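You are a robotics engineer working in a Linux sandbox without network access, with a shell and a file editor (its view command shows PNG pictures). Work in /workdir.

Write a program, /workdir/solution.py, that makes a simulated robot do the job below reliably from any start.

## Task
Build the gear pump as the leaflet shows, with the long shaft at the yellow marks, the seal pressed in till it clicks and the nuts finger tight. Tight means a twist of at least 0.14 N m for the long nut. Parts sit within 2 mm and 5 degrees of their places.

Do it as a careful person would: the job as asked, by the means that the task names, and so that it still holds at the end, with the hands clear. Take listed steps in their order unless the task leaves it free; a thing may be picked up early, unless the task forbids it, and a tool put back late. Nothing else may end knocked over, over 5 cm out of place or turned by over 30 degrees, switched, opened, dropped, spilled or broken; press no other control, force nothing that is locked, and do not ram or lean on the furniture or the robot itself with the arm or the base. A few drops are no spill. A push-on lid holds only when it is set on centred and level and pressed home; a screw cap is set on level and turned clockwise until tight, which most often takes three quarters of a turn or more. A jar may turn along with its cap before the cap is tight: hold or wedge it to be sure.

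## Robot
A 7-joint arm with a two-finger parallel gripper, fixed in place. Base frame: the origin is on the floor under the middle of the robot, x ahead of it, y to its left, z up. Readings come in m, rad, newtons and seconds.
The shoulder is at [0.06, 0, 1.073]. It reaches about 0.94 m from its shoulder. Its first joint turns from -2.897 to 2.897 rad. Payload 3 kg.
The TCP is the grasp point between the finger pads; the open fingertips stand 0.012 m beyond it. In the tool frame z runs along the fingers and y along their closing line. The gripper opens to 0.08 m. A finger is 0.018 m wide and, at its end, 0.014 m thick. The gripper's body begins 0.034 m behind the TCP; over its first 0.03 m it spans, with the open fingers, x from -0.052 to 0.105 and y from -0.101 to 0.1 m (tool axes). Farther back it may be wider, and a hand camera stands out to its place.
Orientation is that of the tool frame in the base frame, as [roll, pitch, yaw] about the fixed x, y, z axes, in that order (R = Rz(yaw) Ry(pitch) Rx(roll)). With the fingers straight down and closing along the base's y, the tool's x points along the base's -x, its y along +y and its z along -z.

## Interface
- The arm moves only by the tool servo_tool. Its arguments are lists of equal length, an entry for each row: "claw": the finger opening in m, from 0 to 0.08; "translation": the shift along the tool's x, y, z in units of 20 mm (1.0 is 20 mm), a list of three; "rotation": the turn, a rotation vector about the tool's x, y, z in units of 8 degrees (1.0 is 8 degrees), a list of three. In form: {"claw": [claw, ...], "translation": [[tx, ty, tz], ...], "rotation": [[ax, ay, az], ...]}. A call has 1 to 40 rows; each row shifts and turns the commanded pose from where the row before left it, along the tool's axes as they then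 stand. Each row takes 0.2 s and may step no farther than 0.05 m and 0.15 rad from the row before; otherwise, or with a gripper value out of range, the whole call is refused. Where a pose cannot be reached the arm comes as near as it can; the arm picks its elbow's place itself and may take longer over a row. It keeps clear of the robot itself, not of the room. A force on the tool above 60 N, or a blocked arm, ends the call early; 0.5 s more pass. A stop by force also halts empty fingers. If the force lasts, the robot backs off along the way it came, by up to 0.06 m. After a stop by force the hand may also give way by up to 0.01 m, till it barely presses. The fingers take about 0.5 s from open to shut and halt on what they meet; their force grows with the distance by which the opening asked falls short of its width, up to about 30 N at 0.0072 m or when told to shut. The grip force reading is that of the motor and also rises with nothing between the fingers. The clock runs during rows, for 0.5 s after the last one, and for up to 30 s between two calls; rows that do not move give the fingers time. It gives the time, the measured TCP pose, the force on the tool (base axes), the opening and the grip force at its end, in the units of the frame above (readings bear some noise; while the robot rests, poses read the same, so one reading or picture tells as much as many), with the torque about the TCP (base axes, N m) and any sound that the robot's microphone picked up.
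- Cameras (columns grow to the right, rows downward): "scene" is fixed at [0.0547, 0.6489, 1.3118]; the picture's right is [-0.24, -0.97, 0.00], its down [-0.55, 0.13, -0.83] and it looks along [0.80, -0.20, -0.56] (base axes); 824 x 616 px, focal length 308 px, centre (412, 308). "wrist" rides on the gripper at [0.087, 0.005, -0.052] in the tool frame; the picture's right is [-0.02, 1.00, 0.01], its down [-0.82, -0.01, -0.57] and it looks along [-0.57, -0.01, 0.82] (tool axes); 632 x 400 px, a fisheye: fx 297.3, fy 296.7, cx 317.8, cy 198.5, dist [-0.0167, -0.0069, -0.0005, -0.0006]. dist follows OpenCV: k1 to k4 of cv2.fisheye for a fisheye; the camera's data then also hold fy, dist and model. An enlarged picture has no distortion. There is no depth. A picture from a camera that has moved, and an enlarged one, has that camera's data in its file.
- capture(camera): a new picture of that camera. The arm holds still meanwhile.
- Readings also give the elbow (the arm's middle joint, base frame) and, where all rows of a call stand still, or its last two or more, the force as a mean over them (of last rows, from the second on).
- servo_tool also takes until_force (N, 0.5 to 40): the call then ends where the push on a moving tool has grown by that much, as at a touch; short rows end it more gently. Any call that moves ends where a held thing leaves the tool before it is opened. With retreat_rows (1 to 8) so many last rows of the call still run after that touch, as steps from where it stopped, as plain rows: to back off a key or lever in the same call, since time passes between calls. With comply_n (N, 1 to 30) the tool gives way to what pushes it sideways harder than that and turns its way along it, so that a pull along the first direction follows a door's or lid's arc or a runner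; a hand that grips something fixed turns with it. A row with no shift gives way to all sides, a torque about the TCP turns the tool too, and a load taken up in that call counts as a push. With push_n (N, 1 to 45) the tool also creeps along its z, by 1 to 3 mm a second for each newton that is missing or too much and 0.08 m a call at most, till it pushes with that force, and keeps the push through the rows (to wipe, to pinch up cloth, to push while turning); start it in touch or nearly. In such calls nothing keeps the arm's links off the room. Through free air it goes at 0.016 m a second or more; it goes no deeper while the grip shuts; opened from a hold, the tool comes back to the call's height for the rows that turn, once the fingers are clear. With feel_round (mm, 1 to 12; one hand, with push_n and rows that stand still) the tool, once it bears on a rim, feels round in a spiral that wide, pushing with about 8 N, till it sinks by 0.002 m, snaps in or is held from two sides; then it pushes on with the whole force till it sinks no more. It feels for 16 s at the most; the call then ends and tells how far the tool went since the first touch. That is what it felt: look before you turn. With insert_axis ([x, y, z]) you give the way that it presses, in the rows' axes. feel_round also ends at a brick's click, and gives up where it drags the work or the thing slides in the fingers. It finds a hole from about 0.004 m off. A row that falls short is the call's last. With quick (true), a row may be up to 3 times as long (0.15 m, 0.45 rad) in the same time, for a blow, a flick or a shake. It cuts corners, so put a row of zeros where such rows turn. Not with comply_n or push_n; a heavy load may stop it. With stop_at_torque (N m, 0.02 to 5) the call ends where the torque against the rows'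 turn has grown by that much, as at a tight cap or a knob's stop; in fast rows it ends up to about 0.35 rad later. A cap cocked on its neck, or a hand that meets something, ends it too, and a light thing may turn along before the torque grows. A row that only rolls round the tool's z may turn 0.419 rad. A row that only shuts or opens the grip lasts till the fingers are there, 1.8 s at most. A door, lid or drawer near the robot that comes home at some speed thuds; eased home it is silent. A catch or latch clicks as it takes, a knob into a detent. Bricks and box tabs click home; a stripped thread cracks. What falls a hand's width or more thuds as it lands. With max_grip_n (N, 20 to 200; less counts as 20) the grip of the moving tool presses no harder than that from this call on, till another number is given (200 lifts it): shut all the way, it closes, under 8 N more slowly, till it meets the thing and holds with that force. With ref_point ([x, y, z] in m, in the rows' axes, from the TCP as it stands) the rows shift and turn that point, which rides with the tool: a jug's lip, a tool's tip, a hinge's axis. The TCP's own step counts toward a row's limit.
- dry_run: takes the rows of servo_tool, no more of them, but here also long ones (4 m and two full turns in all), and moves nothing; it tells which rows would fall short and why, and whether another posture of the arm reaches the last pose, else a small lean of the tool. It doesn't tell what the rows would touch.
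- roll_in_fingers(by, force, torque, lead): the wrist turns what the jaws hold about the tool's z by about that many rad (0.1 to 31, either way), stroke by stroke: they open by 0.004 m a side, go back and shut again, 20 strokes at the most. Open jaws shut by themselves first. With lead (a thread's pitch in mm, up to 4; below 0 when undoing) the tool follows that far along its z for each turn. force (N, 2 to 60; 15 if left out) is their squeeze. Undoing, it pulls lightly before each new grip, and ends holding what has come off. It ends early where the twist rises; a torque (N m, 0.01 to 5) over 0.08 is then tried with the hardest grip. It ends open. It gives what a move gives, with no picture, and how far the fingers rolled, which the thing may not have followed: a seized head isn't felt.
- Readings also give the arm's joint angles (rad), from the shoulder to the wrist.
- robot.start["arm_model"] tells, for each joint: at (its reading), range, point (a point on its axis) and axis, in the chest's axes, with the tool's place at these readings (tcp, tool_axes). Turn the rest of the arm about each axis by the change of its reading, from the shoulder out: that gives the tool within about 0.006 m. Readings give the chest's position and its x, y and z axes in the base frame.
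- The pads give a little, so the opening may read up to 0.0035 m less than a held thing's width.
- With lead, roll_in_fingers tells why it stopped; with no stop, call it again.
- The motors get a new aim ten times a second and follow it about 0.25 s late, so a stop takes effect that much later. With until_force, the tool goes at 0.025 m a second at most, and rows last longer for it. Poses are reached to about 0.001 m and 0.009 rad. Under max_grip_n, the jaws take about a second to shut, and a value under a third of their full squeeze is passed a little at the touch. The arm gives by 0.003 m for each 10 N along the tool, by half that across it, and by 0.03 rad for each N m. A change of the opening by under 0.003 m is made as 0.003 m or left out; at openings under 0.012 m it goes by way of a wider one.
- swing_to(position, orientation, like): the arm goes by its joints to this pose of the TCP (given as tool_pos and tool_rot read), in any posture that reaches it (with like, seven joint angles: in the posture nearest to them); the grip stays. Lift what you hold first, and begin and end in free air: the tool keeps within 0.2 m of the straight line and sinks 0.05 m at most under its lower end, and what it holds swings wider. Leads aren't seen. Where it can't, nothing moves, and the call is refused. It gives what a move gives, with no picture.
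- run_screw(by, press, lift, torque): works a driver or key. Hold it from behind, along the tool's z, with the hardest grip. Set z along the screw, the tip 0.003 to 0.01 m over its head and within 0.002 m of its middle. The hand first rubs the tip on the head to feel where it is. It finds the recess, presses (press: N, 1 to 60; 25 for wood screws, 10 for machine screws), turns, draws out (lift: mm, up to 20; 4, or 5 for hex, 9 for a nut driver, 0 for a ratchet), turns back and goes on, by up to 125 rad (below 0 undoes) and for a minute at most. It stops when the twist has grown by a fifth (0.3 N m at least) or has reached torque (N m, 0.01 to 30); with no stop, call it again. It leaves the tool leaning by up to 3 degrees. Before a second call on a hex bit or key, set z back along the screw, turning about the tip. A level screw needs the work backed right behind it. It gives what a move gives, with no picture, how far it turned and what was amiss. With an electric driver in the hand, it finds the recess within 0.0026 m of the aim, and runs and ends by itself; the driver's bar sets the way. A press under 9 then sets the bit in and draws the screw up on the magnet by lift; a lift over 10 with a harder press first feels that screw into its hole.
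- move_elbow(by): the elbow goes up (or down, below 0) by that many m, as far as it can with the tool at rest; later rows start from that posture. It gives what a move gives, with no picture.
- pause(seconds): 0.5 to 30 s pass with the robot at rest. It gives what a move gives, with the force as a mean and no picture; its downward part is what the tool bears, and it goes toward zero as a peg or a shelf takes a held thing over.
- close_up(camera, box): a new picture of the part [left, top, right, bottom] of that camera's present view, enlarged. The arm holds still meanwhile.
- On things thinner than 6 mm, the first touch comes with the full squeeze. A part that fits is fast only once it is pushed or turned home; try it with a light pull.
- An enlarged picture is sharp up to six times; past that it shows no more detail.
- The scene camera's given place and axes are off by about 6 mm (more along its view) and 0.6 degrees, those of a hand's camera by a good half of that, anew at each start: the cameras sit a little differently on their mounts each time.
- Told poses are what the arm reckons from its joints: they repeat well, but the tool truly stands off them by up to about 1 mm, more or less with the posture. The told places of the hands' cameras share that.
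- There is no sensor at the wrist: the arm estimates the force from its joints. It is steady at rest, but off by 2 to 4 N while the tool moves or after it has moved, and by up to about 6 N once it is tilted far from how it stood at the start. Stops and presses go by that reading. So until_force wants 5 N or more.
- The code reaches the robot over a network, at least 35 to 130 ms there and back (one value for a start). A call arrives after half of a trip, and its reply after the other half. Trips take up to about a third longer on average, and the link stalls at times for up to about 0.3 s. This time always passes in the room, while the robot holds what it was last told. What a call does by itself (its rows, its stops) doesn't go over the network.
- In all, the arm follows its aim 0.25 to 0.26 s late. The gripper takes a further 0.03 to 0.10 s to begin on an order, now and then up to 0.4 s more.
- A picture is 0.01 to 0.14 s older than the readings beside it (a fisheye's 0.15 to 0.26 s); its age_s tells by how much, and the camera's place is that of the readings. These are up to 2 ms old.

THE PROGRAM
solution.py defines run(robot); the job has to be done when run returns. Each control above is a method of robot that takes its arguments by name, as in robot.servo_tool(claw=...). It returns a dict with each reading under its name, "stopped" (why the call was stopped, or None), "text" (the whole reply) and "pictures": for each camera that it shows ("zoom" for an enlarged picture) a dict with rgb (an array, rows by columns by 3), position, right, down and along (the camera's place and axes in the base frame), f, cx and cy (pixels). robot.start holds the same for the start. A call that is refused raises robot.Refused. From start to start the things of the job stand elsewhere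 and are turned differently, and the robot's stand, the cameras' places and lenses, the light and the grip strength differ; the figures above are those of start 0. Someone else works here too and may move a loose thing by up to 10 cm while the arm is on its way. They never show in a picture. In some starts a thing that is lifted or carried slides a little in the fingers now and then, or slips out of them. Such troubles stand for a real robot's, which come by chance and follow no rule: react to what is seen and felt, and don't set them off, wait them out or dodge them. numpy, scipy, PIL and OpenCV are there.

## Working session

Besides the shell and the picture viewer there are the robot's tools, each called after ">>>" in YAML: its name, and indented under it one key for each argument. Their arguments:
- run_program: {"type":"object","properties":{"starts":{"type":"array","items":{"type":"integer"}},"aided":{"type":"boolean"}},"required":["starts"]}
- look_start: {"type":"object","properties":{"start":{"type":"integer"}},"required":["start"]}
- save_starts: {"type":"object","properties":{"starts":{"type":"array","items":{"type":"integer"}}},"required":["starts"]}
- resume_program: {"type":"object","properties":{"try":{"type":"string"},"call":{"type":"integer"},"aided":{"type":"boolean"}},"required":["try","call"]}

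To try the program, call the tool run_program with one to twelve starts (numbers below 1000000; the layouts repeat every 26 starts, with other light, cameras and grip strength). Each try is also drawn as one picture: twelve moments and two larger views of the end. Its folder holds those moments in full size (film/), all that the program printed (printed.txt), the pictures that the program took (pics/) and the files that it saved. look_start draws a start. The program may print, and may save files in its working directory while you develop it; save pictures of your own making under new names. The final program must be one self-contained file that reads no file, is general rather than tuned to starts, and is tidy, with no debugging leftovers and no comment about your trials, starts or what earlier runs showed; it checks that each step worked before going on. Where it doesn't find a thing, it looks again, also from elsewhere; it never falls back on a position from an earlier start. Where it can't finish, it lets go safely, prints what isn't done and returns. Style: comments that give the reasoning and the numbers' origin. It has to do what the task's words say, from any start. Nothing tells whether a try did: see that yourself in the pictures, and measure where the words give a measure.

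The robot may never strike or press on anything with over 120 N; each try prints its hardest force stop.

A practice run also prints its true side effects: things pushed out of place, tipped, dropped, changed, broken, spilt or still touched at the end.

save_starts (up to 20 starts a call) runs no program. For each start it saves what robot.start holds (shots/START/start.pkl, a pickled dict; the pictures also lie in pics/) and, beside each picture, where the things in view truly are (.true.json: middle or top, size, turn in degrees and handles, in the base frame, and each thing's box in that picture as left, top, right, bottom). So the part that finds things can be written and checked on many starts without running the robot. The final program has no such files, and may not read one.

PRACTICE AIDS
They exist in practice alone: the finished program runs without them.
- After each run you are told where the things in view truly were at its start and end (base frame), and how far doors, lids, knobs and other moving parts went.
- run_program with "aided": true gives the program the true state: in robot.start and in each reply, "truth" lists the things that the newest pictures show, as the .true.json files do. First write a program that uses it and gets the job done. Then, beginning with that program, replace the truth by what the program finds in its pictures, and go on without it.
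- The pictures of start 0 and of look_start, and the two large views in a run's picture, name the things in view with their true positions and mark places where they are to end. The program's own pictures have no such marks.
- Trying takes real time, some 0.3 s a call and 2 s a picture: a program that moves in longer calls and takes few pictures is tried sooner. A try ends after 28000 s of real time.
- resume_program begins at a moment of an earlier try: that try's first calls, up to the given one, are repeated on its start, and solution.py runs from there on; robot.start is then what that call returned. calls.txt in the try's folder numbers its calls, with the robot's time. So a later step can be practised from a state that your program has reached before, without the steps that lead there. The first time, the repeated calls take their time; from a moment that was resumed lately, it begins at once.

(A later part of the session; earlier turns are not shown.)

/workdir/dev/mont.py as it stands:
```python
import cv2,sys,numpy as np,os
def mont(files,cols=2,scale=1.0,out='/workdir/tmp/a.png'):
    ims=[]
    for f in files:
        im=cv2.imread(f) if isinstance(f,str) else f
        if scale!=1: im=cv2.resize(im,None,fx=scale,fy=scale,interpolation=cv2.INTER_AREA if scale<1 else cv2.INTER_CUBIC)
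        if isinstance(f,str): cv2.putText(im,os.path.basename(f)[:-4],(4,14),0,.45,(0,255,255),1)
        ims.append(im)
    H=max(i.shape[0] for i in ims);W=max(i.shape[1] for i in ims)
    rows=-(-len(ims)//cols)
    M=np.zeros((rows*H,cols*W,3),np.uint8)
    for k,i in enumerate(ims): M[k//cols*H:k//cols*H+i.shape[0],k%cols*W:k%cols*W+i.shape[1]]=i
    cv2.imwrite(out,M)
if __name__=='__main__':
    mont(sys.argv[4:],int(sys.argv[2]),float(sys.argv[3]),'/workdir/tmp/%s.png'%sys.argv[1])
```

View /workdir/tmp/a.png

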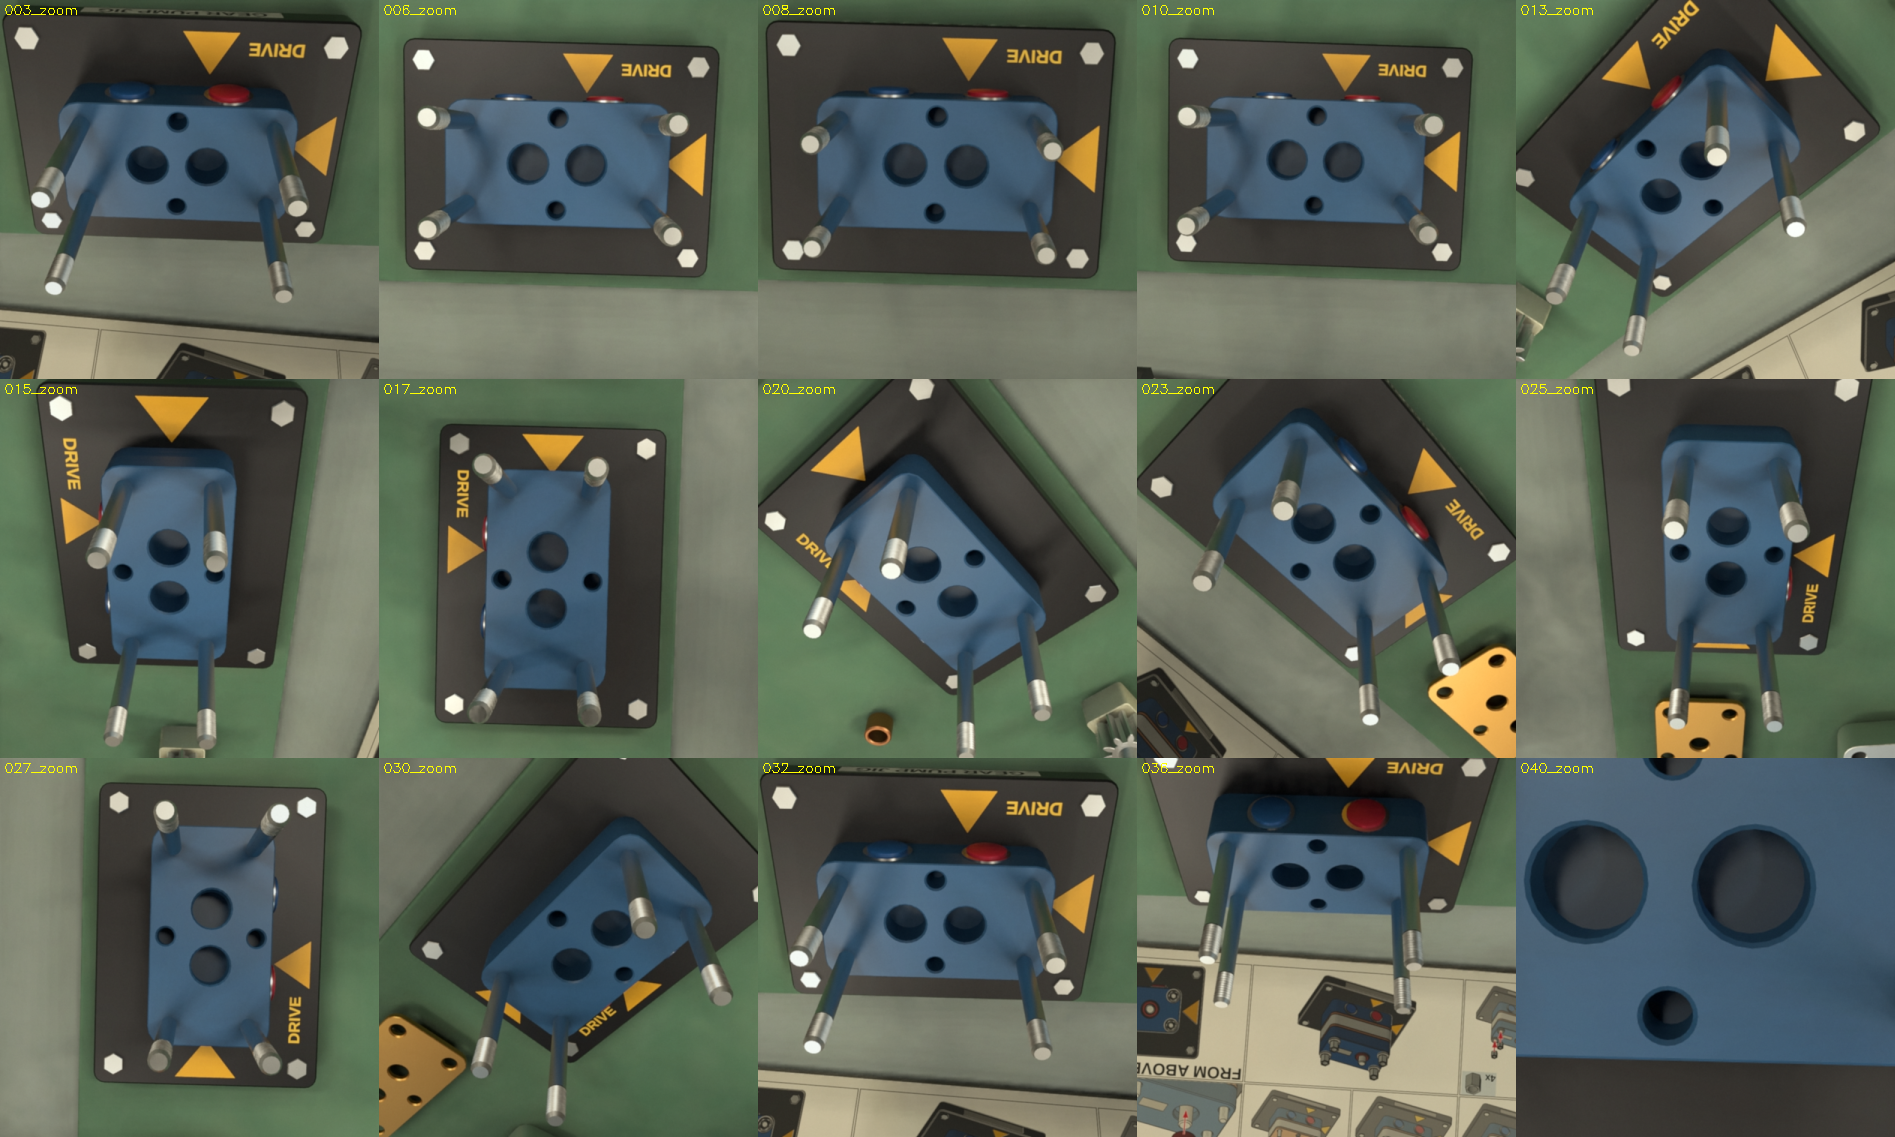

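```bash
cd /workdir; cat > dev/vis0.py <<'E'
import numpy as np, cv2
from scipy.spatial.transform import Rotation as Rot
from scipy.optimize import least_squares
def rv(v): return cv2.Rodrigues(np.asarray(v,float))[0]
class View:
    def __init__(s,pic):
        s.pic=pic; s.R0=np.c_[pic['right'],pic['down'],pic['along']]
        U,_,V=np.linalg.svd(s.R0); s.R0=U@V
        s.p0=np.array(pic['position'])*1000; s.R=s.R0; s.p=s.p0
        s.f=pic['f']; s.c=np.array([pic['cx'],pic['cy']])-.5
        s.g=cv2.GaussianBlur(pic['rgb'].astype(np.float32).mean(2),(0,0),.8)
    def fix(s,x): s.R=s.R0@rv(x[3:6]/1000); s.p=s.p0+s.R0@x[:3]
    def proj(s,X):
        q=(X-s.p)@s.R; return s.c+s.f*q[:,:2]/q[:,2:]
    def edges(s,P,N,T,r):
        uv=s.proj(P); t=s.proj(P+T*.05)-uv; t/=np.linalg.norm(t,axis=1)[:,None]
        n=np.c_[t[:,1],-t[:,0]]; n*=np.sign((n*(s.proj(P+N*.05)-uv)).sum(1))[:,None]
        k=np.arange(-r-1,r+1.01,.5)
        m=(uv[:,None]+n[:,None]*k[None,:,None]).astype(np.float32)
        pr=cv2.remap(s.g,m[...,0],m[...,1],cv2.INTER_CUBIC,borderMode=cv2.BORDER_REPLICATE)
        g=pr[:,:-2]-pr[:,2:]; k=k[1:-1]
        i=(g*np.exp(-.5*(k/r/1.2)**2)).argmax(1); ok=(i>0)&(i<len(k)-1); i=i.clip(1,len(k)-2); j=np.arange(len(i))
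        a,b,c=g[j,i-1],g[j,i],g[j,i+1]
        d=k[i]+.5*(.5*(a-c)/np.minimum(a-2*b+c,-1e-6)).clip(-1,1)
        ok&=(b>2.5)&(uv>r+2).all(1)&(uv<630-r).all(1)
        return uv+n*d[:,None],n,ok
def circle(x,y,z,r,sg=1,n=36,a0=0,a1=2*np.pi):
    a=np.linspace(a0,a1,n,endpoint=False)+(a1-a0)/n/2; N=np.c_[np.cos(a),np.sin(a),0*a]
    return np.array([x,y,z])+N*r,N*sg,np.c_[-N[:,1],N[:,0],0*a]
def poly(pts,z,n=6):
    pts=np.array(pts,float); P=[];N=[];T=[];c=pts.mean(0)
    for a,b in zip(pts,np.roll(pts,-1,0)):
        t=(b-a)/np.linalg.norm(b-a); m=np.array([t[1],-t[0]]); m*=np.sign(m@(a-c))
        for u in np.linspace(.2,.8,n): P.append(np.r_[a+(b-a)*u,z]);N.append(np.r_[m,0]);T.append(np.r_[t,0])
    return np.array(P),np.array(N),np.array(T)
def join(L): return [np.vstack(x) for x in zip(*L)]
def draw(v,P,e=None,k=2):
    im=cv2.resize(v.pic['rgb'][...,::-1],None,fx=k,fy=k,interpolation=cv2.INTER_CUBIC)
    for u in v.proj(P): cv2.circle(im,tuple((((u+.5)*k-.5)*16).astype(int)),14,(0,0,255),-1,cv2.LINE_AA,4)
    if e is not None:
        for u in e[0][e[2]]: cv2.circle(im,tuple((((u+.5)*k-.5)*16).astype(int)),8,(0,255,0),-1,cv2.LINE_AA,4)
    return im
E
cat > tmp/ba.py <<'E'
import sys,pickle; sys.path.insert(0,'dev')
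from vis0 import *; from mont import mont
np.set_printoptions(precision=3,suppress=True,linewidth=200)
G=dict(sy=18,sz=60.5,sr=3.0,bx=13,br=9.3,dy=20.5,dr=4.6,hx=66,hy=47,hz=-23,hr=5,tz=-24.5,t1x=-13,t1w=12,t1a=-51.5,t1b=-33.5,t2w=15,t2a=-72,t2b=-54)
def model(g):
    L=[]
    for a in(1,-1):
        L.append(circle(a*g['bx'],0,0,g['br'],-1,48)); L.append(circle(0,a*g['dy'],0,g['dr'],-1))
        for b in(1,-1):
            L.append(circle(a*40,b*g['sy'],g['sz'],g['sr'],1,24))
            t=np.arange(6)*np.pi/3+np.pi/2*HX
            L.append(poly(np.c_[a*g['hx']+g['hr']*np.cos(t),b*g['hy']+g['hr']*np.sin(t)],g['hz'],3))
    L.append(poly([(g['t1x']-g['t1w'],g['t1a']),(g['t1x']+g['t1w'],g['t1a']),(g['t1x'],g['t1b'])],g['tz'],12))
    L.append(poly([(g['t2a'],-g['t2w']),(g['t2a'],g['t2w']),(g['t2b'],0)],g['tz'],12))
    return join(L)
HX=0
for st,s0 in ((6,1.0),(15,.96),(0,1.04)):
    C=pickle.load(open(f'runs/006_start{st}/cal.pkl','rb'));D=C['D'];o=C['o']*1000;M=C['M']
    V=[View(d['pic']) for d in D[:14]]
    J=o+M@np.array([6,-10,41])*s0
    # per-view pose
    X=[]
    def place(x,P,s=s0): return J+x[:3]+P*s@(rv(x[3:6]/100)@M).T
    def fitview(v,x,g,rs):
        P,N,T=model(g)
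        for r in rs:
            e=v.edges(place(x,P),N@M.T,T@M.T,r)
            f=lambda x:np.r_[((v.proj(place(x,P))-e[0])*e[1]).sum(1)[e[2]],x[3:]*.3]
            x=least_squares(f,x,loss='cauchy',f_scale=r/8).x
        return x,e
    for v in V:
        best=[]
        P,N,T=model(G)
        for dx in range(-9,10,2):
          for dy in range(-9,10,2):
            x=np.r_[v.R@[dx,dy,0],0,0,0]
            a=v.proj(place(x,P-N*1.2)).astype(np.float32);b=v.proj(place(x,P+N*1.2)).astype(np.float32)
            sm=lambda a:cv2.remap(v.g,a[None,:,0],a[None,:,1],1,borderMode=1)
            best.append(((sm(a)-sm(b)).clip(-40,40).sum(),x))
        x=max(best,key=lambda b:b[0])[1]
        X.append(fitview(v,x,G,[10,6,4])[0])
    keys=list(G)
    for it in range(3):
        E=[]
        for i,v in enumerate(V):
            X[i],e=fitview(v,X[i],G,[[5,3,2][it]]); E.append(e)
        cache={}
        def f(z):
            k=z[:len(keys)].tobytes()
            if k not in cache: cache[k]=model(dict(zip(keys,z)))[0]
            P=cache[k]; xs=z[len(keys):].reshape(-1,6)
            return np.concatenate([((v.proj(place(x,P))-e[0])*e[1]).sum(1)[e[2]] for v,x,e in zip(V,xs,E)])
        r=least_squares(f,np.r_[[G[k] for k in keys],np.ravel(X)],loss='cauchy',f_scale=.4,max_nfev=12)
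        G=dict(zip(keys,r.x)); X=list(r.x[len(keys):].reshape(-1,6))
    print(st,{k:round(float(v),2) for k,v in G.items()},np.median(abs(r.fun)))
    P=model(G)[0]
    mont([draw(V[i],place(X[i],P),E[i],1.5) for i in (0,5)],2,1,f'tmp/ba{st}.png')
    for name,idx,ff in(('all',range(14),0),('all+f',range(14),1),('vertical',[0,4,5,7,8,9,11,12],0)):
        def f(z):
            out=[]
            for i in idx:
                v=V[i];v.fix(z[7:13]); v.f=v.pic['f']*(1+z[13]/100*ff)
                e=E[i]; out.append(((v.proj(place(z[:6],P,z[6]/100))-e[0])*e[1]).sum(1)[e[2]])
            return np.r_[np.concatenate(out),z[7:]*.1]
        r=least_squares(f,np.r_[np.zeros(6),s0*100,np.zeros(7)],loss='soft_l1',f_scale=1.5)
        z=r.x;print(name,'jig',M.T@(J+z[:3]-o),'rot',z[3:6]*10,'s',z[6],'cam',z[7:],np.median(abs(r.fun)))
        if name=='all':
            f(z); pickle.dump(dict(z=z,J=J+z[:3],R=rv(z[3:6]/100)@M),open(f'tmp/fix{st}.pkl','wb'))
            for i in idx:
                v=V[i];e=E[i]
                x=least_squares(lambda x:((v.proj(place(x,P,z[6]/100))-e[0])*e[1]).sum(1)[e[2]],z[:6],loss='cauchy',f_scale=.4).x
                print('   ',i,M.T@(x[:3]-z[:3]),M.T@(x[3:]-z[3:6])*10)
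E
time python3 tmp/ba.py
```

```text
6 {'sy': 18.09, 'sz': 59.42, 'sr': 2.89, 'bx': 12.85, 'br': 9.41, 'dy': 20.48, 'dr': 4.6, 'hx': 65.7, 'hy': 46.65, 'hz': -23.55, 'hr': 5.28, 'tz': -24.49, 't1x': -12.86, 't1w': 12.18, 't1a': -51.57, 't1b': -33.1, 't2w': 15.56, 't2a': -71.54, 't2b': -52.13} 0.12339006524751014
all jig [ 5.896 -9.447 40.986] rot [ 0.233 -1.002  8.604] s 101.98622317981896 cam [ 1.401 -0.241 -3.646 -1.998 -3.578 -7.248  0.   ] 0.4832880140133482
    0 [0.008 0.096 0.195] [ 0.211 -0.373 -0.071]
    1 [-0.183 -0.675 -0.72 ] [-2.427 -0.323  0.138]
    2 [-0.05   0.169 -0.575] [ 0.433 -0.141  0.023]
    3 [ 0.051 -0.411 -0.888] [-1.683 -0.622 -0.349]
    4 [0.014 0.011 0.19 ] [0.453 0.221 0.221]
    5 [-0.274 -0.093  0.365] [0.563 0.045 0.385]
    6 [0.205 0.047 0.39 ] [-0.211 -0.626 -0.161]
    7 [-0.033  0.275  0.282] [ 0.013 -0.898 -0.108]
    8 [-0.022 -0.083  0.126] [-0.013  0.211 -0.28 ]
    9 [0.173 0.133 0.09 ] [-0.2    0.01  -0.224]
    10 [-0.429  0.029  0.251] [ 0.717  0.115 -0.322]
    11 [ 0.156  0.155 -0.085] [-0.659  0.093 -0.224]
    12 [0.031 0.06  0.154] [ 0.478  0.084 -0.267]
    13 [ 0.146  0.023 -0.122] [ 0.015  0.611 -0.269]
all+f jig [ 5.898 -9.455 40.962] rot [ 0.209 -0.954  8.596] s 102.05573102825136 cam [ 1.403 -0.256 -3.482 -2.033 -3.588 -7.235 -0.143] 0.48449071003298483
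vertical jig [  6.478 -10.2    21.703] rot [ 0.334 -1.055  7.99 ] s 111.42962500590403 cam [ 1.928 -9.821 -7.848 -1.981 -4.073 -6.757  0.   ] 0.2864420074864218
15 {'sy': 18.09, 'sz': 59.47, 'sr': 2.87, 'bx': 12.86, 'br': 9.43, 'dy': 20.48, 'dr': 4.62, 'hx': 65.71, 'hy': 46.68, 'hz': -23.56, 'hr': 5.25, 'tz': -24.47, 't1x': -12.86, 't1w': 12.1, 't1a': -51.54, 't1b': -33.15, 't2w': 15.43, 't2a': -71.5, 't2b': -52.2} 0.1114315273548534
all jig [ 4.795 -8.098 39.528] rot [1.299 0.065 9.179] s 96.52160549220724 cam [ 2.14   2.011 -5.259  1.143 -0.673 -4.852  0.   ] 0.5826690882743618
    0 [ 0.088 -0.171 -0.092] [-0.526  1.137  0.578]
    1 [ 0.169 -0.514  0.217] [-1.83   1.15   0.063]
    2 [-0.258  0.098  0.364] [-0.579  1.659  0.353]
    3 [-0.569  0.001 -0.523] [-0.318  1.378  0.679]
    4 [ 0.212 -0.097 -0.122] [0.556 1.394 0.668]
    5 [ 0.102  0.02  -0.13 ] [1.917 0.779 0.217]
    6 [ 0.212  0.346 -0.171] [ 1.974 -0.145 -0.834]
    7 [-0.029  0.039 -0.053] [ 1.87  -0.294 -0.198]
    8 [ 0.026  0.054 -0.024] [-1.229 -0.277 -0.284]
    9 [0.047 0.146 0.189] [-0.785 -1.361  0.094]
    10 [ 0.038 -0.196  0.021] [-1.324 -0.145  0.393]
    11 [-0.24   0.116  0.148] [ 0.042 -1.275  0.759]
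    12 [ 0.114 -0.045  0.163] [-0.766  0.537  0.238]
    13 [ 0.806 -0.948  0.391] [-1.728 -0.633 -0.217]
all+f jig [ 4.788 -8.079 39.581] rot [ 1.362 -0.001  9.181] s 96.3431032273409 cam [ 2.131  2.037 -5.775  1.193 -0.636 -4.865  0.427] 0.5908668995469055
vertical jig [ 3.859 -8.192 29.621] rot [  1.432  -0.888 -86.514] s 92.67446830744815 cam [ 15.131  -4.163  12.121  -0.49  -61.64   69.221   0.   ] 0.2629567478638878
0 {'sy': 18.09, 'sz': 59.54, 'sr': 2.85, 'bx': 12.86, 'br': 9.48, 'dy': 20.48, 'dr': 4.69, 'hx': 65.7, 'hy': 46.66, 'hz': -23.4, 'hr': 5.15, 'tz': -24.41, 't1x': -12.85, 't1w': 12.03, 't1a': -51.5, 't1b': -33.23, 't2w': 15.37, 't2a': -71.47, 't2b': -52.28} 0.08261058387444528
all jig [ 6.353 -9.011 42.116] rot [-0.539 -1.674  7.427] s 104.98056962323008 cam [-4.09   2.218  2.809  7.125 -9.112  4.087  0.   ] 0.5828247659635264
    0 [-0.07   0.077  0.431] [ 1.567  0.108 -0.022]
    1 [-0.583 -1.025 -0.647] [-2.361 -1.199  0.653]
    2 [ 0.049 -0.521 -0.114] [-0.59  -2.395 -0.103]
    3 [-0.034  0.155  0.16 ] [ 1.274 -0.655 -0.117]
    4 [-0.046 -0.181  0.296] [ 0.992 -0.41   0.069]
    5 [-0.123 -0.157  0.105] [ 0.499 -1.025 -0.059]
    6 [ 0.038 -0.007  0.162] [-1.107 -1.376  0.314]
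    7 [ 0.446  0.024 -0.142] [-0.492  0.055 -0.263]
    8 [ 0.094 -0.086  0.01 ] [ 0.916  0.604 -0.424]
    9 [-0.142 -0.094 -0.06 ] [-0.123  0.56  -0.341]
    10 [-0.091  0.277 -0.054] [2.279 0.921 0.085]
    11 [-0.31  -0.223 -0.775] [-1.239  1.17  -0.349]
    12 [0.052 0.153 0.281] [ 1.127  0.241 -0.513]
    13 [-0.025 -0.119 -0.044] [ 0.712  1.56  -0.141]
all+f jig [ 6.352 -9.008 42.125] rot [-0.519 -1.699  7.414] s 104.96242311931444 cam [-4.092  2.221  2.694  7.121 -9.094  4.099  0.075] 0.5795083813215356
vertical jig [  6.604 -10.186  37.538] rot [  0.057  -1.329 -28.861] s 115.56498677225609 cam [  0.247  -0.1   -15.549   7.79  -29.044  34.186   0.   ] 0.4315890692668468
real	0m14.296s
user	0m24.812s
sys	0m0.244s
```

View /workdir/tmp/ba0.png

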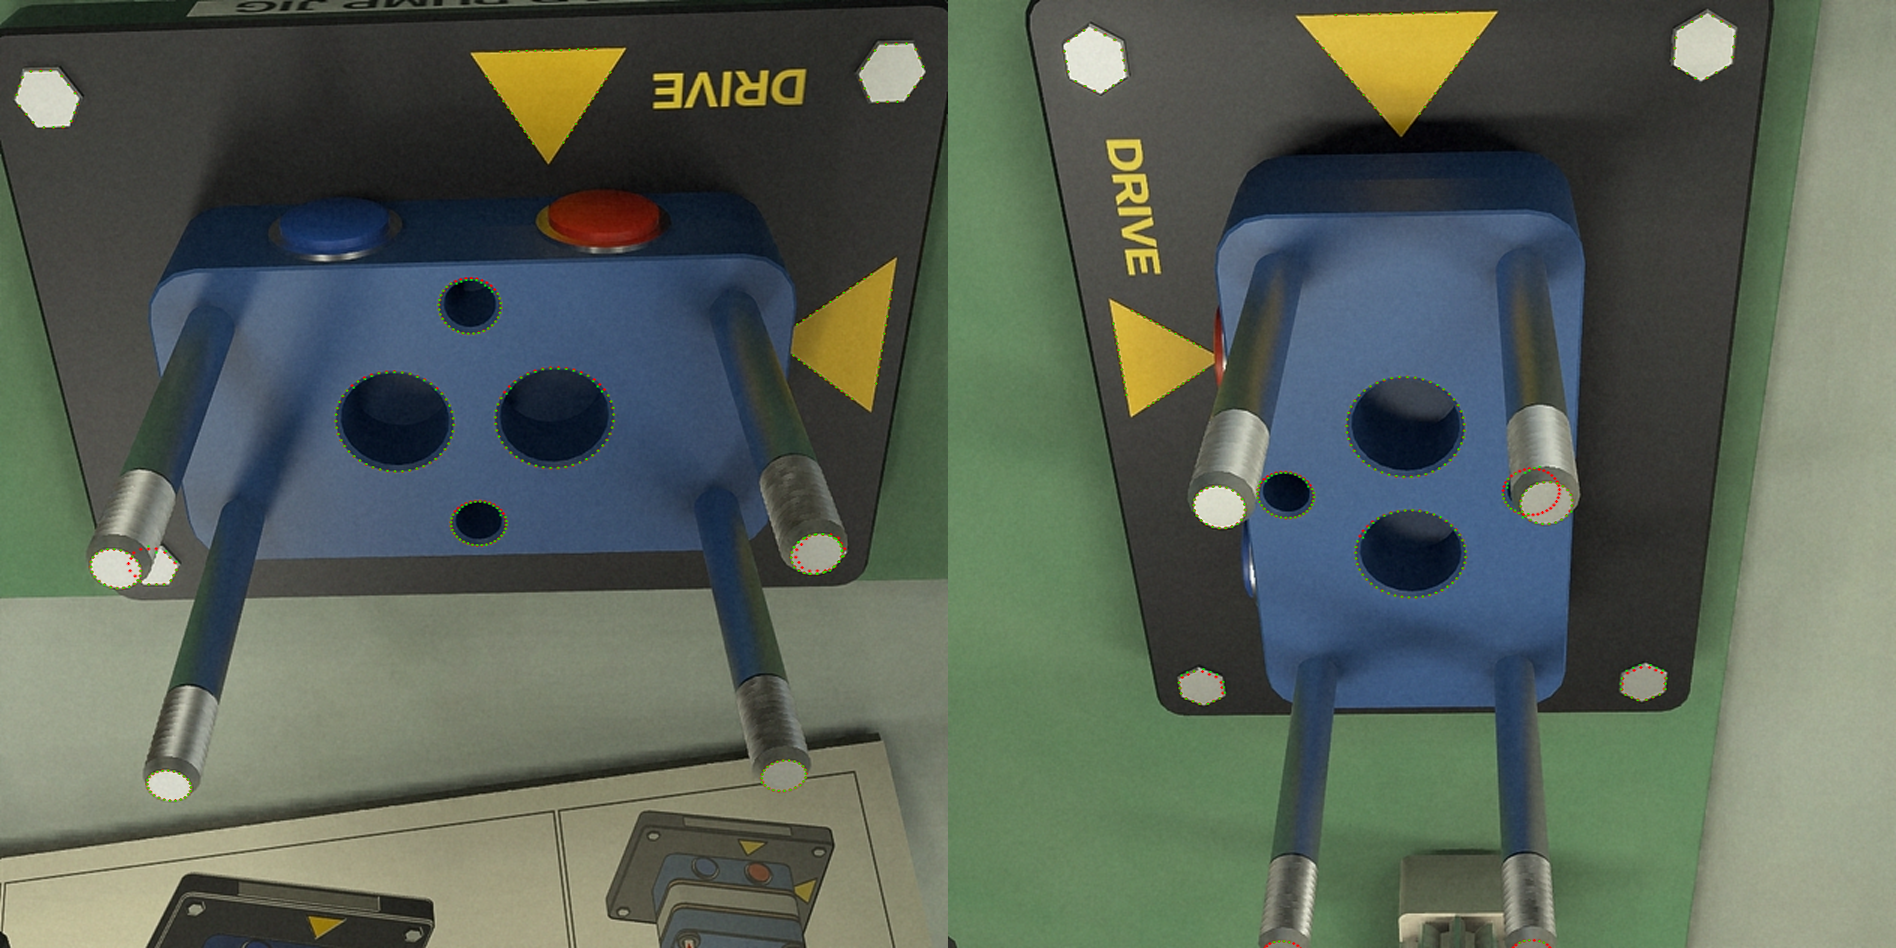

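```bash
cd /workdir; cat > dev/base.py <<'E'
import numpy as np, cv2, pickle, time
from scipy.spatial.transform import Rotation
UP=np.array([0,0,1.])
def rot(v): return cv2.Rodrigues(np.asarray(v,float))[0]
def rotvec(R): return Rotation.from_matrix(R).as_rotvec()
def down(yaw,pitch=0,roll=0):
    c,s=np.cos(yaw),np.sin(yaw)
    return np.array([[c,s,0],[s,-c,0],[0,0,-1.]])@rot([0,pitch,0])@rot([roll,0,0])
class Arm:
    def __init__(s,robot):
        s.r=robot; s.take(robot.start); s.claw=min(80,robot.start['grip_width']*1000); s.sync()
        w=s.w=robot.start['pictures'].get('wrist') or robot.capture(camera='wrist')['pictures']['wrist']
        s.mR=s.R.T@np.c_[w['right'],w['down'],w['along']]; s.mp=s.R.T@(w['position']*1000-s.p)
        m=robot.start['arm_model']; c=np.array(robot.start['chest position'])
        s.q0=np.array(m['at']); s.lim=np.array(m['range']); s.pts=(np.array(m['point'])+c)*1000; s.ax=np.array(m['axis'])
        s.tcp0=(np.array(m['tcp'])+c)*1000; s.R0=np.array(m['tool_axes']).T
    def fk(s,q):
        R=np.eye(3);t=np.zeros(3);A=[];P=[]
        for a,p,d in zip(s.ax,s.pts,q-s.q0):
            A.append(R@a);P.append(R@p+t)
            R=R@rot(a*d); t=P[-1]-R@p
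        p=R@s.tcp0+t; A=np.array(A)
        return p,R@s.R0,np.c_[np.cross(A,p-np.array(P))/300,A].T
    def ik(s,p,R):
        d=p-s.pts[0]; az=np.arctan2(d[1],d[0]); y=np.arctan2(R[0,1],-R[1,1])
        q7=(az+np.pi-y+3.93)%(2*np.pi)-3.93
        q=np.array([az,.5,0,1.7,0,.9,q7]); fr=[0,1,3,4,5,6]
        for i in range(40):
            pp,RR,J=s.fk(q); e=np.r_[(p-pp)/300,rotvec(R@RR.T)]
            if np.linalg.norm(e)<1e-3:
                return q if (q>s.lim[:,0]+.05).all() and (q<s.lim[:,1]-.05).all() and q[3]>.66 else None
            J=J[:,fr]; dq=np.linalg.solve(J.T@J+1e-4*np.eye(6),J.T@e); q[fr]+=dq/max(1,abs(dq).max()/.4)
    def take(s,o):
        s.o=o; s.p=np.array(o['tool_pos'])*1000; s.R=Rotation.from_euler('xyz',o['tool_rot']).as_matrix(); s.q=np.array(o['joint angles']); return o
    def sync(s): s.cp=s.p.copy(); s.cR=s.R.copy()
    def go(s,p,R=None,claw=None,step=30,rest=0,turn=.14,**kw):
        R=s.cR if R is None else R
        if claw is not None: s.claw=claw
        r=rotvec(s.cR.T@R); d=np.array(p)-s.cp
        n=int(max(1,np.ceil(np.linalg.norm(d)/step),np.ceil(np.linalg.norm(r)/turn)))
        T=[((s.cR@rot(r*i/n)).T@d/n/20).tolist() for i in range(n)]
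        o=s.take(s.r.servo_tool(claw=[s.claw/1000]*(n+rest),translation=T+[[0,0,0]]*rest,rotation=[(r/n/np.radians(8)).tolist()]*n+[[0,0,0]]*rest,**kw))
        s.cp=np.array(p,float); s.cR=R
        if o['stopped'] or np.linalg.norm(s.p-s.cp)>3 or 'push_n' in kw: print('SYNC',o['stopped'],(s.p-s.cp).round(1)); s.sync()
        return o
    def swing(s,p,R):
        q=s.ik(p,R)
        if q is None: print('no ik'); return False
        try: o=s.take(s.r.swing_to(position=(p/1000).tolist(),orientation=Rotation.from_matrix(R).as_euler('xyz').tolist(),like=q.tolist()))
        except s.r.Refused as e: print('refused',e); return False
        s.cp=np.array(p,float); s.cR=R
        if o['stopped'] or np.linalg.norm(s.p-s.cp)>3: print('SYNC',o['stopped'],s.p-s.cp); s.sync()
        return True
    def zoom(s,X,half):
        Rc=s.R@s.mR; pc=s.p+s.R@s.mp
        q=Rc.T@(np.array(X)-pc); w=s.w
        th=np.arctan2(np.hypot(q[0],q[1]),q[2]); k=w['dist']
        td=th*(1+k[0]*th**2+k[1]*th**4+k[2]*th**6+k[3]*th**8)
        c=np.array([w['cx'],w['cy']])+w['f']*td*q[:2]/np.hypot(q[0],q[1])
        h=w['f']*half/np.linalg.norm(q)
        box=[max(0,c[0]-h),max(0,c[1]-h),min(632,c[0]+h),min(400,c[1]+h)]
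        return s.r.close_up(camera='wrist',box=[int(b) for b in box])
    def look(s,X,R,dist,up=0):
        Rc=R@s.mR
        if not s.swing(np.array(X)-Rc@[0,-np.sin(up),np.cos(up)]*dist-R@s.mp,R): return False
        s.take(s.r.pause(seconds=1.0)); return True
def frame(T):
    pl=[t for t in T if t['name']=='side plate']
    dg=[t for t in T if t['name']=='drive gear']
    pl.sort(key=lambda t:np.linalg.norm(np.array(t['centre'])-dg[0]['centre']))
    u=np.array(dg[0]['centre'][:2])-pl[1]['centre'][:2]; L2=np.linalg.norm(u); s=L2/.478
    yaw=np.arctan2(u[1],u[0])+.008; M=rot([0,0,yaw]); o=(np.array(pl[0]['centre'][:2])+dg[0]['centre'][:2])/2
    return np.r_[o,pl[0]['foot_top_z'][0]]*1000+M@[6,-9,34]*s,M,yaw,s
E
cat dev/base.py > solution.py; cat >> solution.py <<'E'
def run(robot):
    a=Arm(robot)
    T=robot.start['truth']
    J,M,yaw,s=frame(T)
    D=[];TT={}
    def keep(tag,r):
        for t in r['truth']: TT[(t['name'],tuple(t['centre']))]=t
        pic=dict(list(r['pictures'].values())[0]); pic['png']=cv2.imencode('.png',pic.pop('rgb'))[1]
        D.append(dict(tag=tag,pic=pic,o={k:v for k,v in a.o.items() if k not in('pictures','truth','text')},cp=a.cp,cR=a.cR))
        print(tag,a.o['t'],r['text'][:5],((a.p-a.cp)).round(1),a.o['joint angles'])
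    for t in T: TT[(t['name'],tuple(t['centre']))]=t
    d=J-a.pts[0]; az=np.arctan2(d[1],d[0])
    a.swing(np.r_[a.pts[0][:2]+560*np.array([np.cos(az),np.sin(az)]),1130],down(az+np.pi,.25)); print(a.o['text'])
    a.take(robot.pause(seconds=1))
    keep('wide',robot.capture(camera='wrist'))
    for dy,tilt,dist in [(0,0,330),(0,0,200),(0,-.3,260),(-1.57,0,200),(-1.57,.4,200),(-1.57,0,330),(1.57,0,330),(1.57,.4,200),(1.57,0,200),(2.9,.6,260),(2.9,.6,180)]:
        if a.look(J,down(yaw-np.pi/2+dy,tilt),dist): keep('jig',a.zoom(J+UP*10,80))
    for u in (-330,-165,0,165,330):
        X=J+M@[u,-110,-42]*s; d=X-a.pts[0]; az=np.arctan2(d[1],d[0])
        for tilt in (.6,.7,.8,.9):
            if a.look(X,down(az,tilt),360,.15):
                keep('survey',a.zoom(X,190))
                for v in (-200,-20): keep('tile',a.zoom(J+M@[u,v,-42]*s,105))
                break
    keep('leaflet',robot.capture(camera='scene'))
    pickle.dump(dict(D=D,T=list(TT.values()),J=J,M=M,s=s,start=robot.start),open('cal.pkl','wb'))
    print('.'*2000)
E
```

```text
(no output)
```

>>> run_program:
  starts: [5]
  aided: true

```text
start 5: the program ran to its end; ended at 65 s after 62 calls; force stops 0; side effects: none; picture: runs/007_start5/film.png
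truly, at the start (base frame, m): drive gear middle [0.83, 0.273, 0.789], turned -50.0 degrees; idler gear middle [0.867, 0.231, 0.778], turned -50.0 degrees; journal bush middle [0.683, 0.125, 0.756], turned -100.0 degrees; dowel pin middle [0.886, 0.175, 0.773], turned 163.0 degrees; side plate middle [0.621, 0.526, 0.76], turned -50.0 degrees; journal bush middle [0.594, 0.327, 0.756], turned 6.0 degrees; dowel pin middle [0.94, 0.145, 0.773], turned -176.0 degrees; side plate middle [0.533, 0.629, 0.76], turned -50.0 degrees; gear housing middle [0.569, 0.234, 0.76], turned -43.0 degrees; pump front cover middle [0.368, 0.611, 0.759], turned 124.0 degrees; thick washer middle [0.38, 0.516, 0.76], turned -61.0 degrees; thick washer middle [0.413, 0.477, 0.76], turned -39.0 degrees; thick washer middle [0.444, 0.44, 0.76], turned 119.0 degrees; thick washer middle [0.479, 0.402, 0.76], turned -72.0 degrees; shaft seal middle [0.82, 0.08, 0.755], turned 33.0 degrees; long nut middle [0.626, 0.145, 0.757], turned 30.0 degrees
truly, at the end (base frame, m): drive gear middle [0.83, 0.273, 0.789], turned -50.0 degrees; idler gear middle [0.867, 0.231, 0.778], turned -50.0 degrees; journal bush middle [0.683, 0.125, 0.756], turned -100.0 degrees; dowel pin middle [0.886, 0.175, 0.773], turned 163.0 degrees; side plate middle [0.621, 0.526, 0.76], turned -50.0 degrees; journal bush middle [0.594, 0.327, 0.756], turned 6.0 degrees; dowel pin middle [0.94, 0.145, 0.773], turned -176.0 degrees; side plate middle [0.533, 0.629, 0.76], turned -50.0 degrees; gear housing middle [0.569, 0.234, 0.76], turned -43.0 degrees; pump front cover middle [0.368, 0.611, 0.759], turned 124.0 degrees; shaft seal middle [0.82, 0.08, 0.755], turned 33.0 degrees; long nut middle [0.626, 0.145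, 0.757], turned 30.0 degrees; long nut middle [0.656, 0.12, 0.757], turned 163.0 degrees; long nut middle [0.692, 0.064, 0.757], turned 162.0 degrees; long nut middle [0.822, -0.034, 0.757], turned -33.0 degrees; gear pump board middle [0.658, 0.334, 0.755], turned -50.0 degrees
]
tile 61.5 3.12  [ 0.2 -0.4  0.5] [0.288, 0.099, -0.01, 2.347, 0.056, 0.093, -3.201]
tile 61.5 2.77  [ 0.2 -0.4  0.5] [0.288, 0.099, -0.01, 2.347, 0.056, 0.093, -3.201]
survey 64.7 1.31  [ 0.3 -0.2 -0.2] [0.075, 0.3, 0.014, 2.056, 0.01, 0.183, -3.161]
tile 64.7 3.09  [ 0.3 -0.2 -0.2] [0.075, 0.3, 0.014, 2.056, 0.01, 0.183, -3.161]
tile 64.7 2.76  [ 0.3 -0.2 -0.2] [0.075, 0.3, 0.014, 2.056, 0.01, 0.183, -3.161]
leaflet 64.7 taken [ 0.3 -0.2 -0.2] [0.075, 0.3, 0.014, 2.056, 0.01, 0.183, -3.161]
....................................................................................................................................................................................................................................................................................................................................................................................................................................................................................................................................................................................................................................................................................................................................................................................................................................................................................................................................................................................................................................................................................................................................................................................................................................................................................................................................................................................................................................................................................................................................................................................................................................................................................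............................................................................................................................................................................................................................................................................................................................................................................................
```

```bash
cd /workdir; cut -c1-160 runs/007_start5/printed.txt | head -36; python3 dev/mont.py a 7 0.42 runs/007_start5/pics/*_zoom.png
```

```text
t: 2.7
tool_pos: [0.543, 0.2836, 1.1301]
tool_rot: [-3.14, -0.246, -2.616]
contact_force: [0.5, 2.9, 0.3]
moment: [-0.44, 0.18, 0.06]
grip_width: 0.08
gripper_force: 0.0
joint angles: [0.581, 0.164, -0.054, 1.667, 0.007, 1.559, -0.002]
elbow: [0.1741, 0.069, 1.3711]
chest position: [-0.0, 0.0, 1.0731]
chest axes: [[1.0, -0.0001, 0.0], [0.0001, 1.0, 0.0], [0.0, 0.0, 1.0]]
wide 4.3 taken [0.1 0.1 0.1] [0.581, 0.164, -0.054, 1.667, 0.007, 1.557, 0.0]
jig 7.4 3.89  [ 0.5 -0.  -0.2] [0.506, 0.426, 0.009, 1.625, -0.005, 1.091, -0.188]
jig 10.5 2.06  [ 0.1  0.  -0.2] [0.517, 0.791, 0.017, 1.307, -0.016, 1.044, -0.168]
jig 14.0 2.93  [ 0.2  0.1 -0.1] [0.482, 0.401, 0.024, 1.991, 0.117, 0.459, -0.295]
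jig 18.9 2.07  [-0.5 -0.1  0.3] [0.576, 0.885, -0.019, 1.143, 0.017, 1.11, 1.424]
jig 22.6 2.06  [-0.8  0.9 -0.2] [0.408, 1.079, 0.007, 0.801, 0.384, 1.4, 1.183]
jig 25.6 3.89  [-0.9  1.3  0. ] [0.667, 0.789, -0.012, 1.03, 0.009, 1.325, 1.525]
jig 33.4 3.89  [0.4 0.2 0. ] [0.405, 0.983, 0.009, 0.691, -0.007, 1.47, -1.861]
jig 36.8 2.05  [ 0.3  0.4 -0.4] [0.632, 0.859, 0.016, 1.216, -0.464, 1.087, -1.41]
jig 39.9 2.06  [-0.   0.2 -0.5] [0.487, 0.906, 0.021, 1.103, -0.016, 1.129, -1.77]
jig 44.6 2.91  [ 0.2  0.4 -0.3] [0.531, 0.475, -0.017, 1.943, -0.199, 0.126, -2.896]
jig 47.5 1.75  [ 0.1  0.8 -0.5] [0.487, 0.641, -0.012, 1.895, -0.504, 0.007, -2.62]
survey 51.8 1.31  [ 0.6 -0.2  0.2] [0.962, 0.009, 0.019, 2.466, 0.056, 0.063, -3.204]
tile 51.8 3.12  [ 0.6 -0.2  0.2] [0.962, 0.009, 0.019, 2.466, 0.056, 0.063, -3.204]
tile 51.8 2.78  [ 0.6 -0.2  0.2] [0.962, 0.009, 0.019, 2.466, 0.056, 0.063, -3.204]
survey 55.0 1.31  [-0.2 -0.4 -0. ] [0.826, -0.061, -0.089, 2.555, 0.012, 0.044, -3.164]
tile 55.0 3.13  [-0.2 -0.4 -0. ] [0.826, -0.061, -0.089, 2.555, 0.012, 0.044, -3.164]
tile 55.0 2.82  [-0.2 -0.4 -0. ] [0.826, -0.061, -0.089, 2.555, 0.012, 0.044, -3.164]
survey 58.1 1.31  [-0.1 -0.4 -0.1] [0.703, -0.028, -0.208, 2.512, 0.028, 0.061, -3.18]
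tile 58.1 3.13  [-0.1 -0.4 -0.1] [0.703, -0.028, -0.208, 2.512, 0.028, 0.061, -3.18]
tile 58.1 2.78  [-0.1 -0.4 -0.1] [0.703, -0.028, -0.208, 2.512, 0.028, 0.061, -3.18]
survey 61.5 1.31  [ 0.2 -0.4  0.5] [0.288, 0.099, -0.01, 2.347, 0.056, 0.093, -3.201]
tile 61.5 3.12  [ 0.2 -0.4  0.5] [0.288, 0.099, -0.01, 2.347, 0.056, 0.093, -3.201]
tile 61.5 2.77  [ 0.2 -0.4  0.5] [0.288, 0.099, -0.01, 2.347, 0.056, 0.093, -3.201]
survey 64.7 1.31  [ 0.3 -0.2 -0.2] [0.075, 0.3, 0.014, 2.056, 0.01, 0.183, -3.161]
```

View /workdir/tmp/a.png

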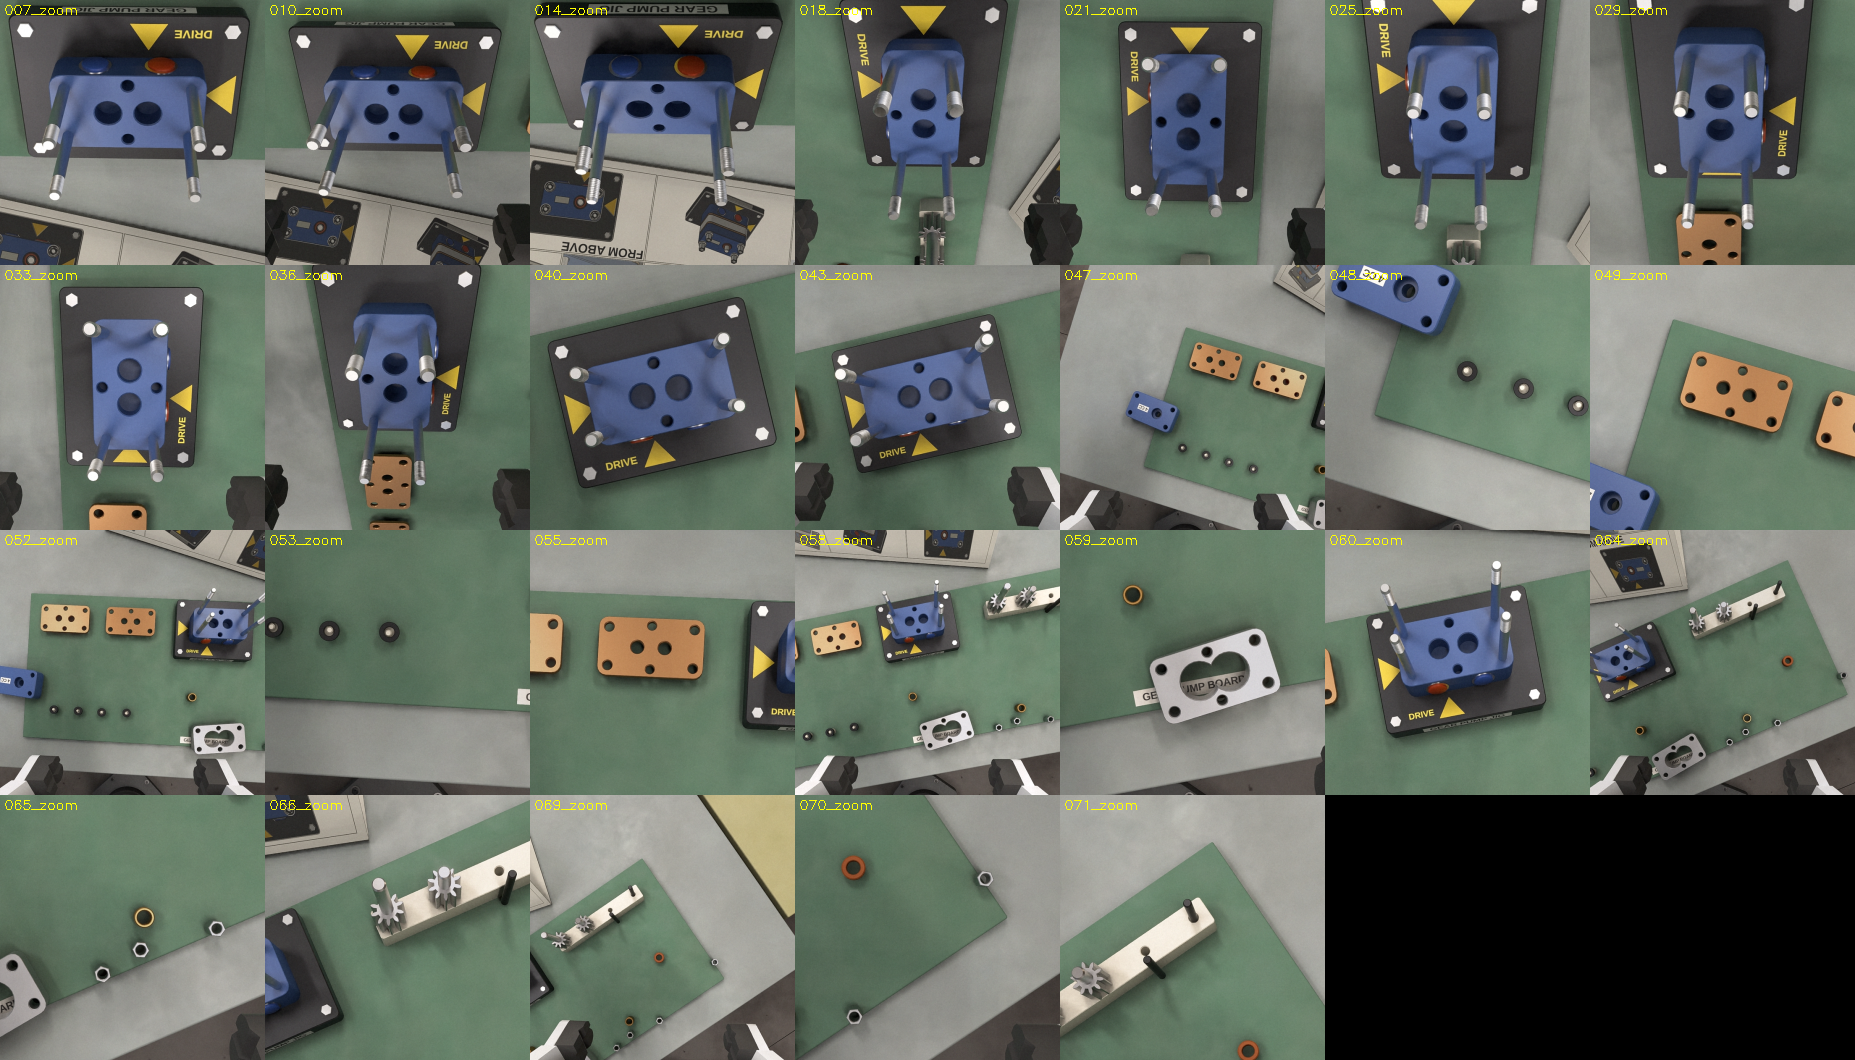

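```bash
cd /workdir; cat >> solution.py <<'E'
_log=open('log.txt','w')
import builtins
def print(*a): builtins.print(*a,file=_log,flush=True)
E
```

```text
(no output)
```

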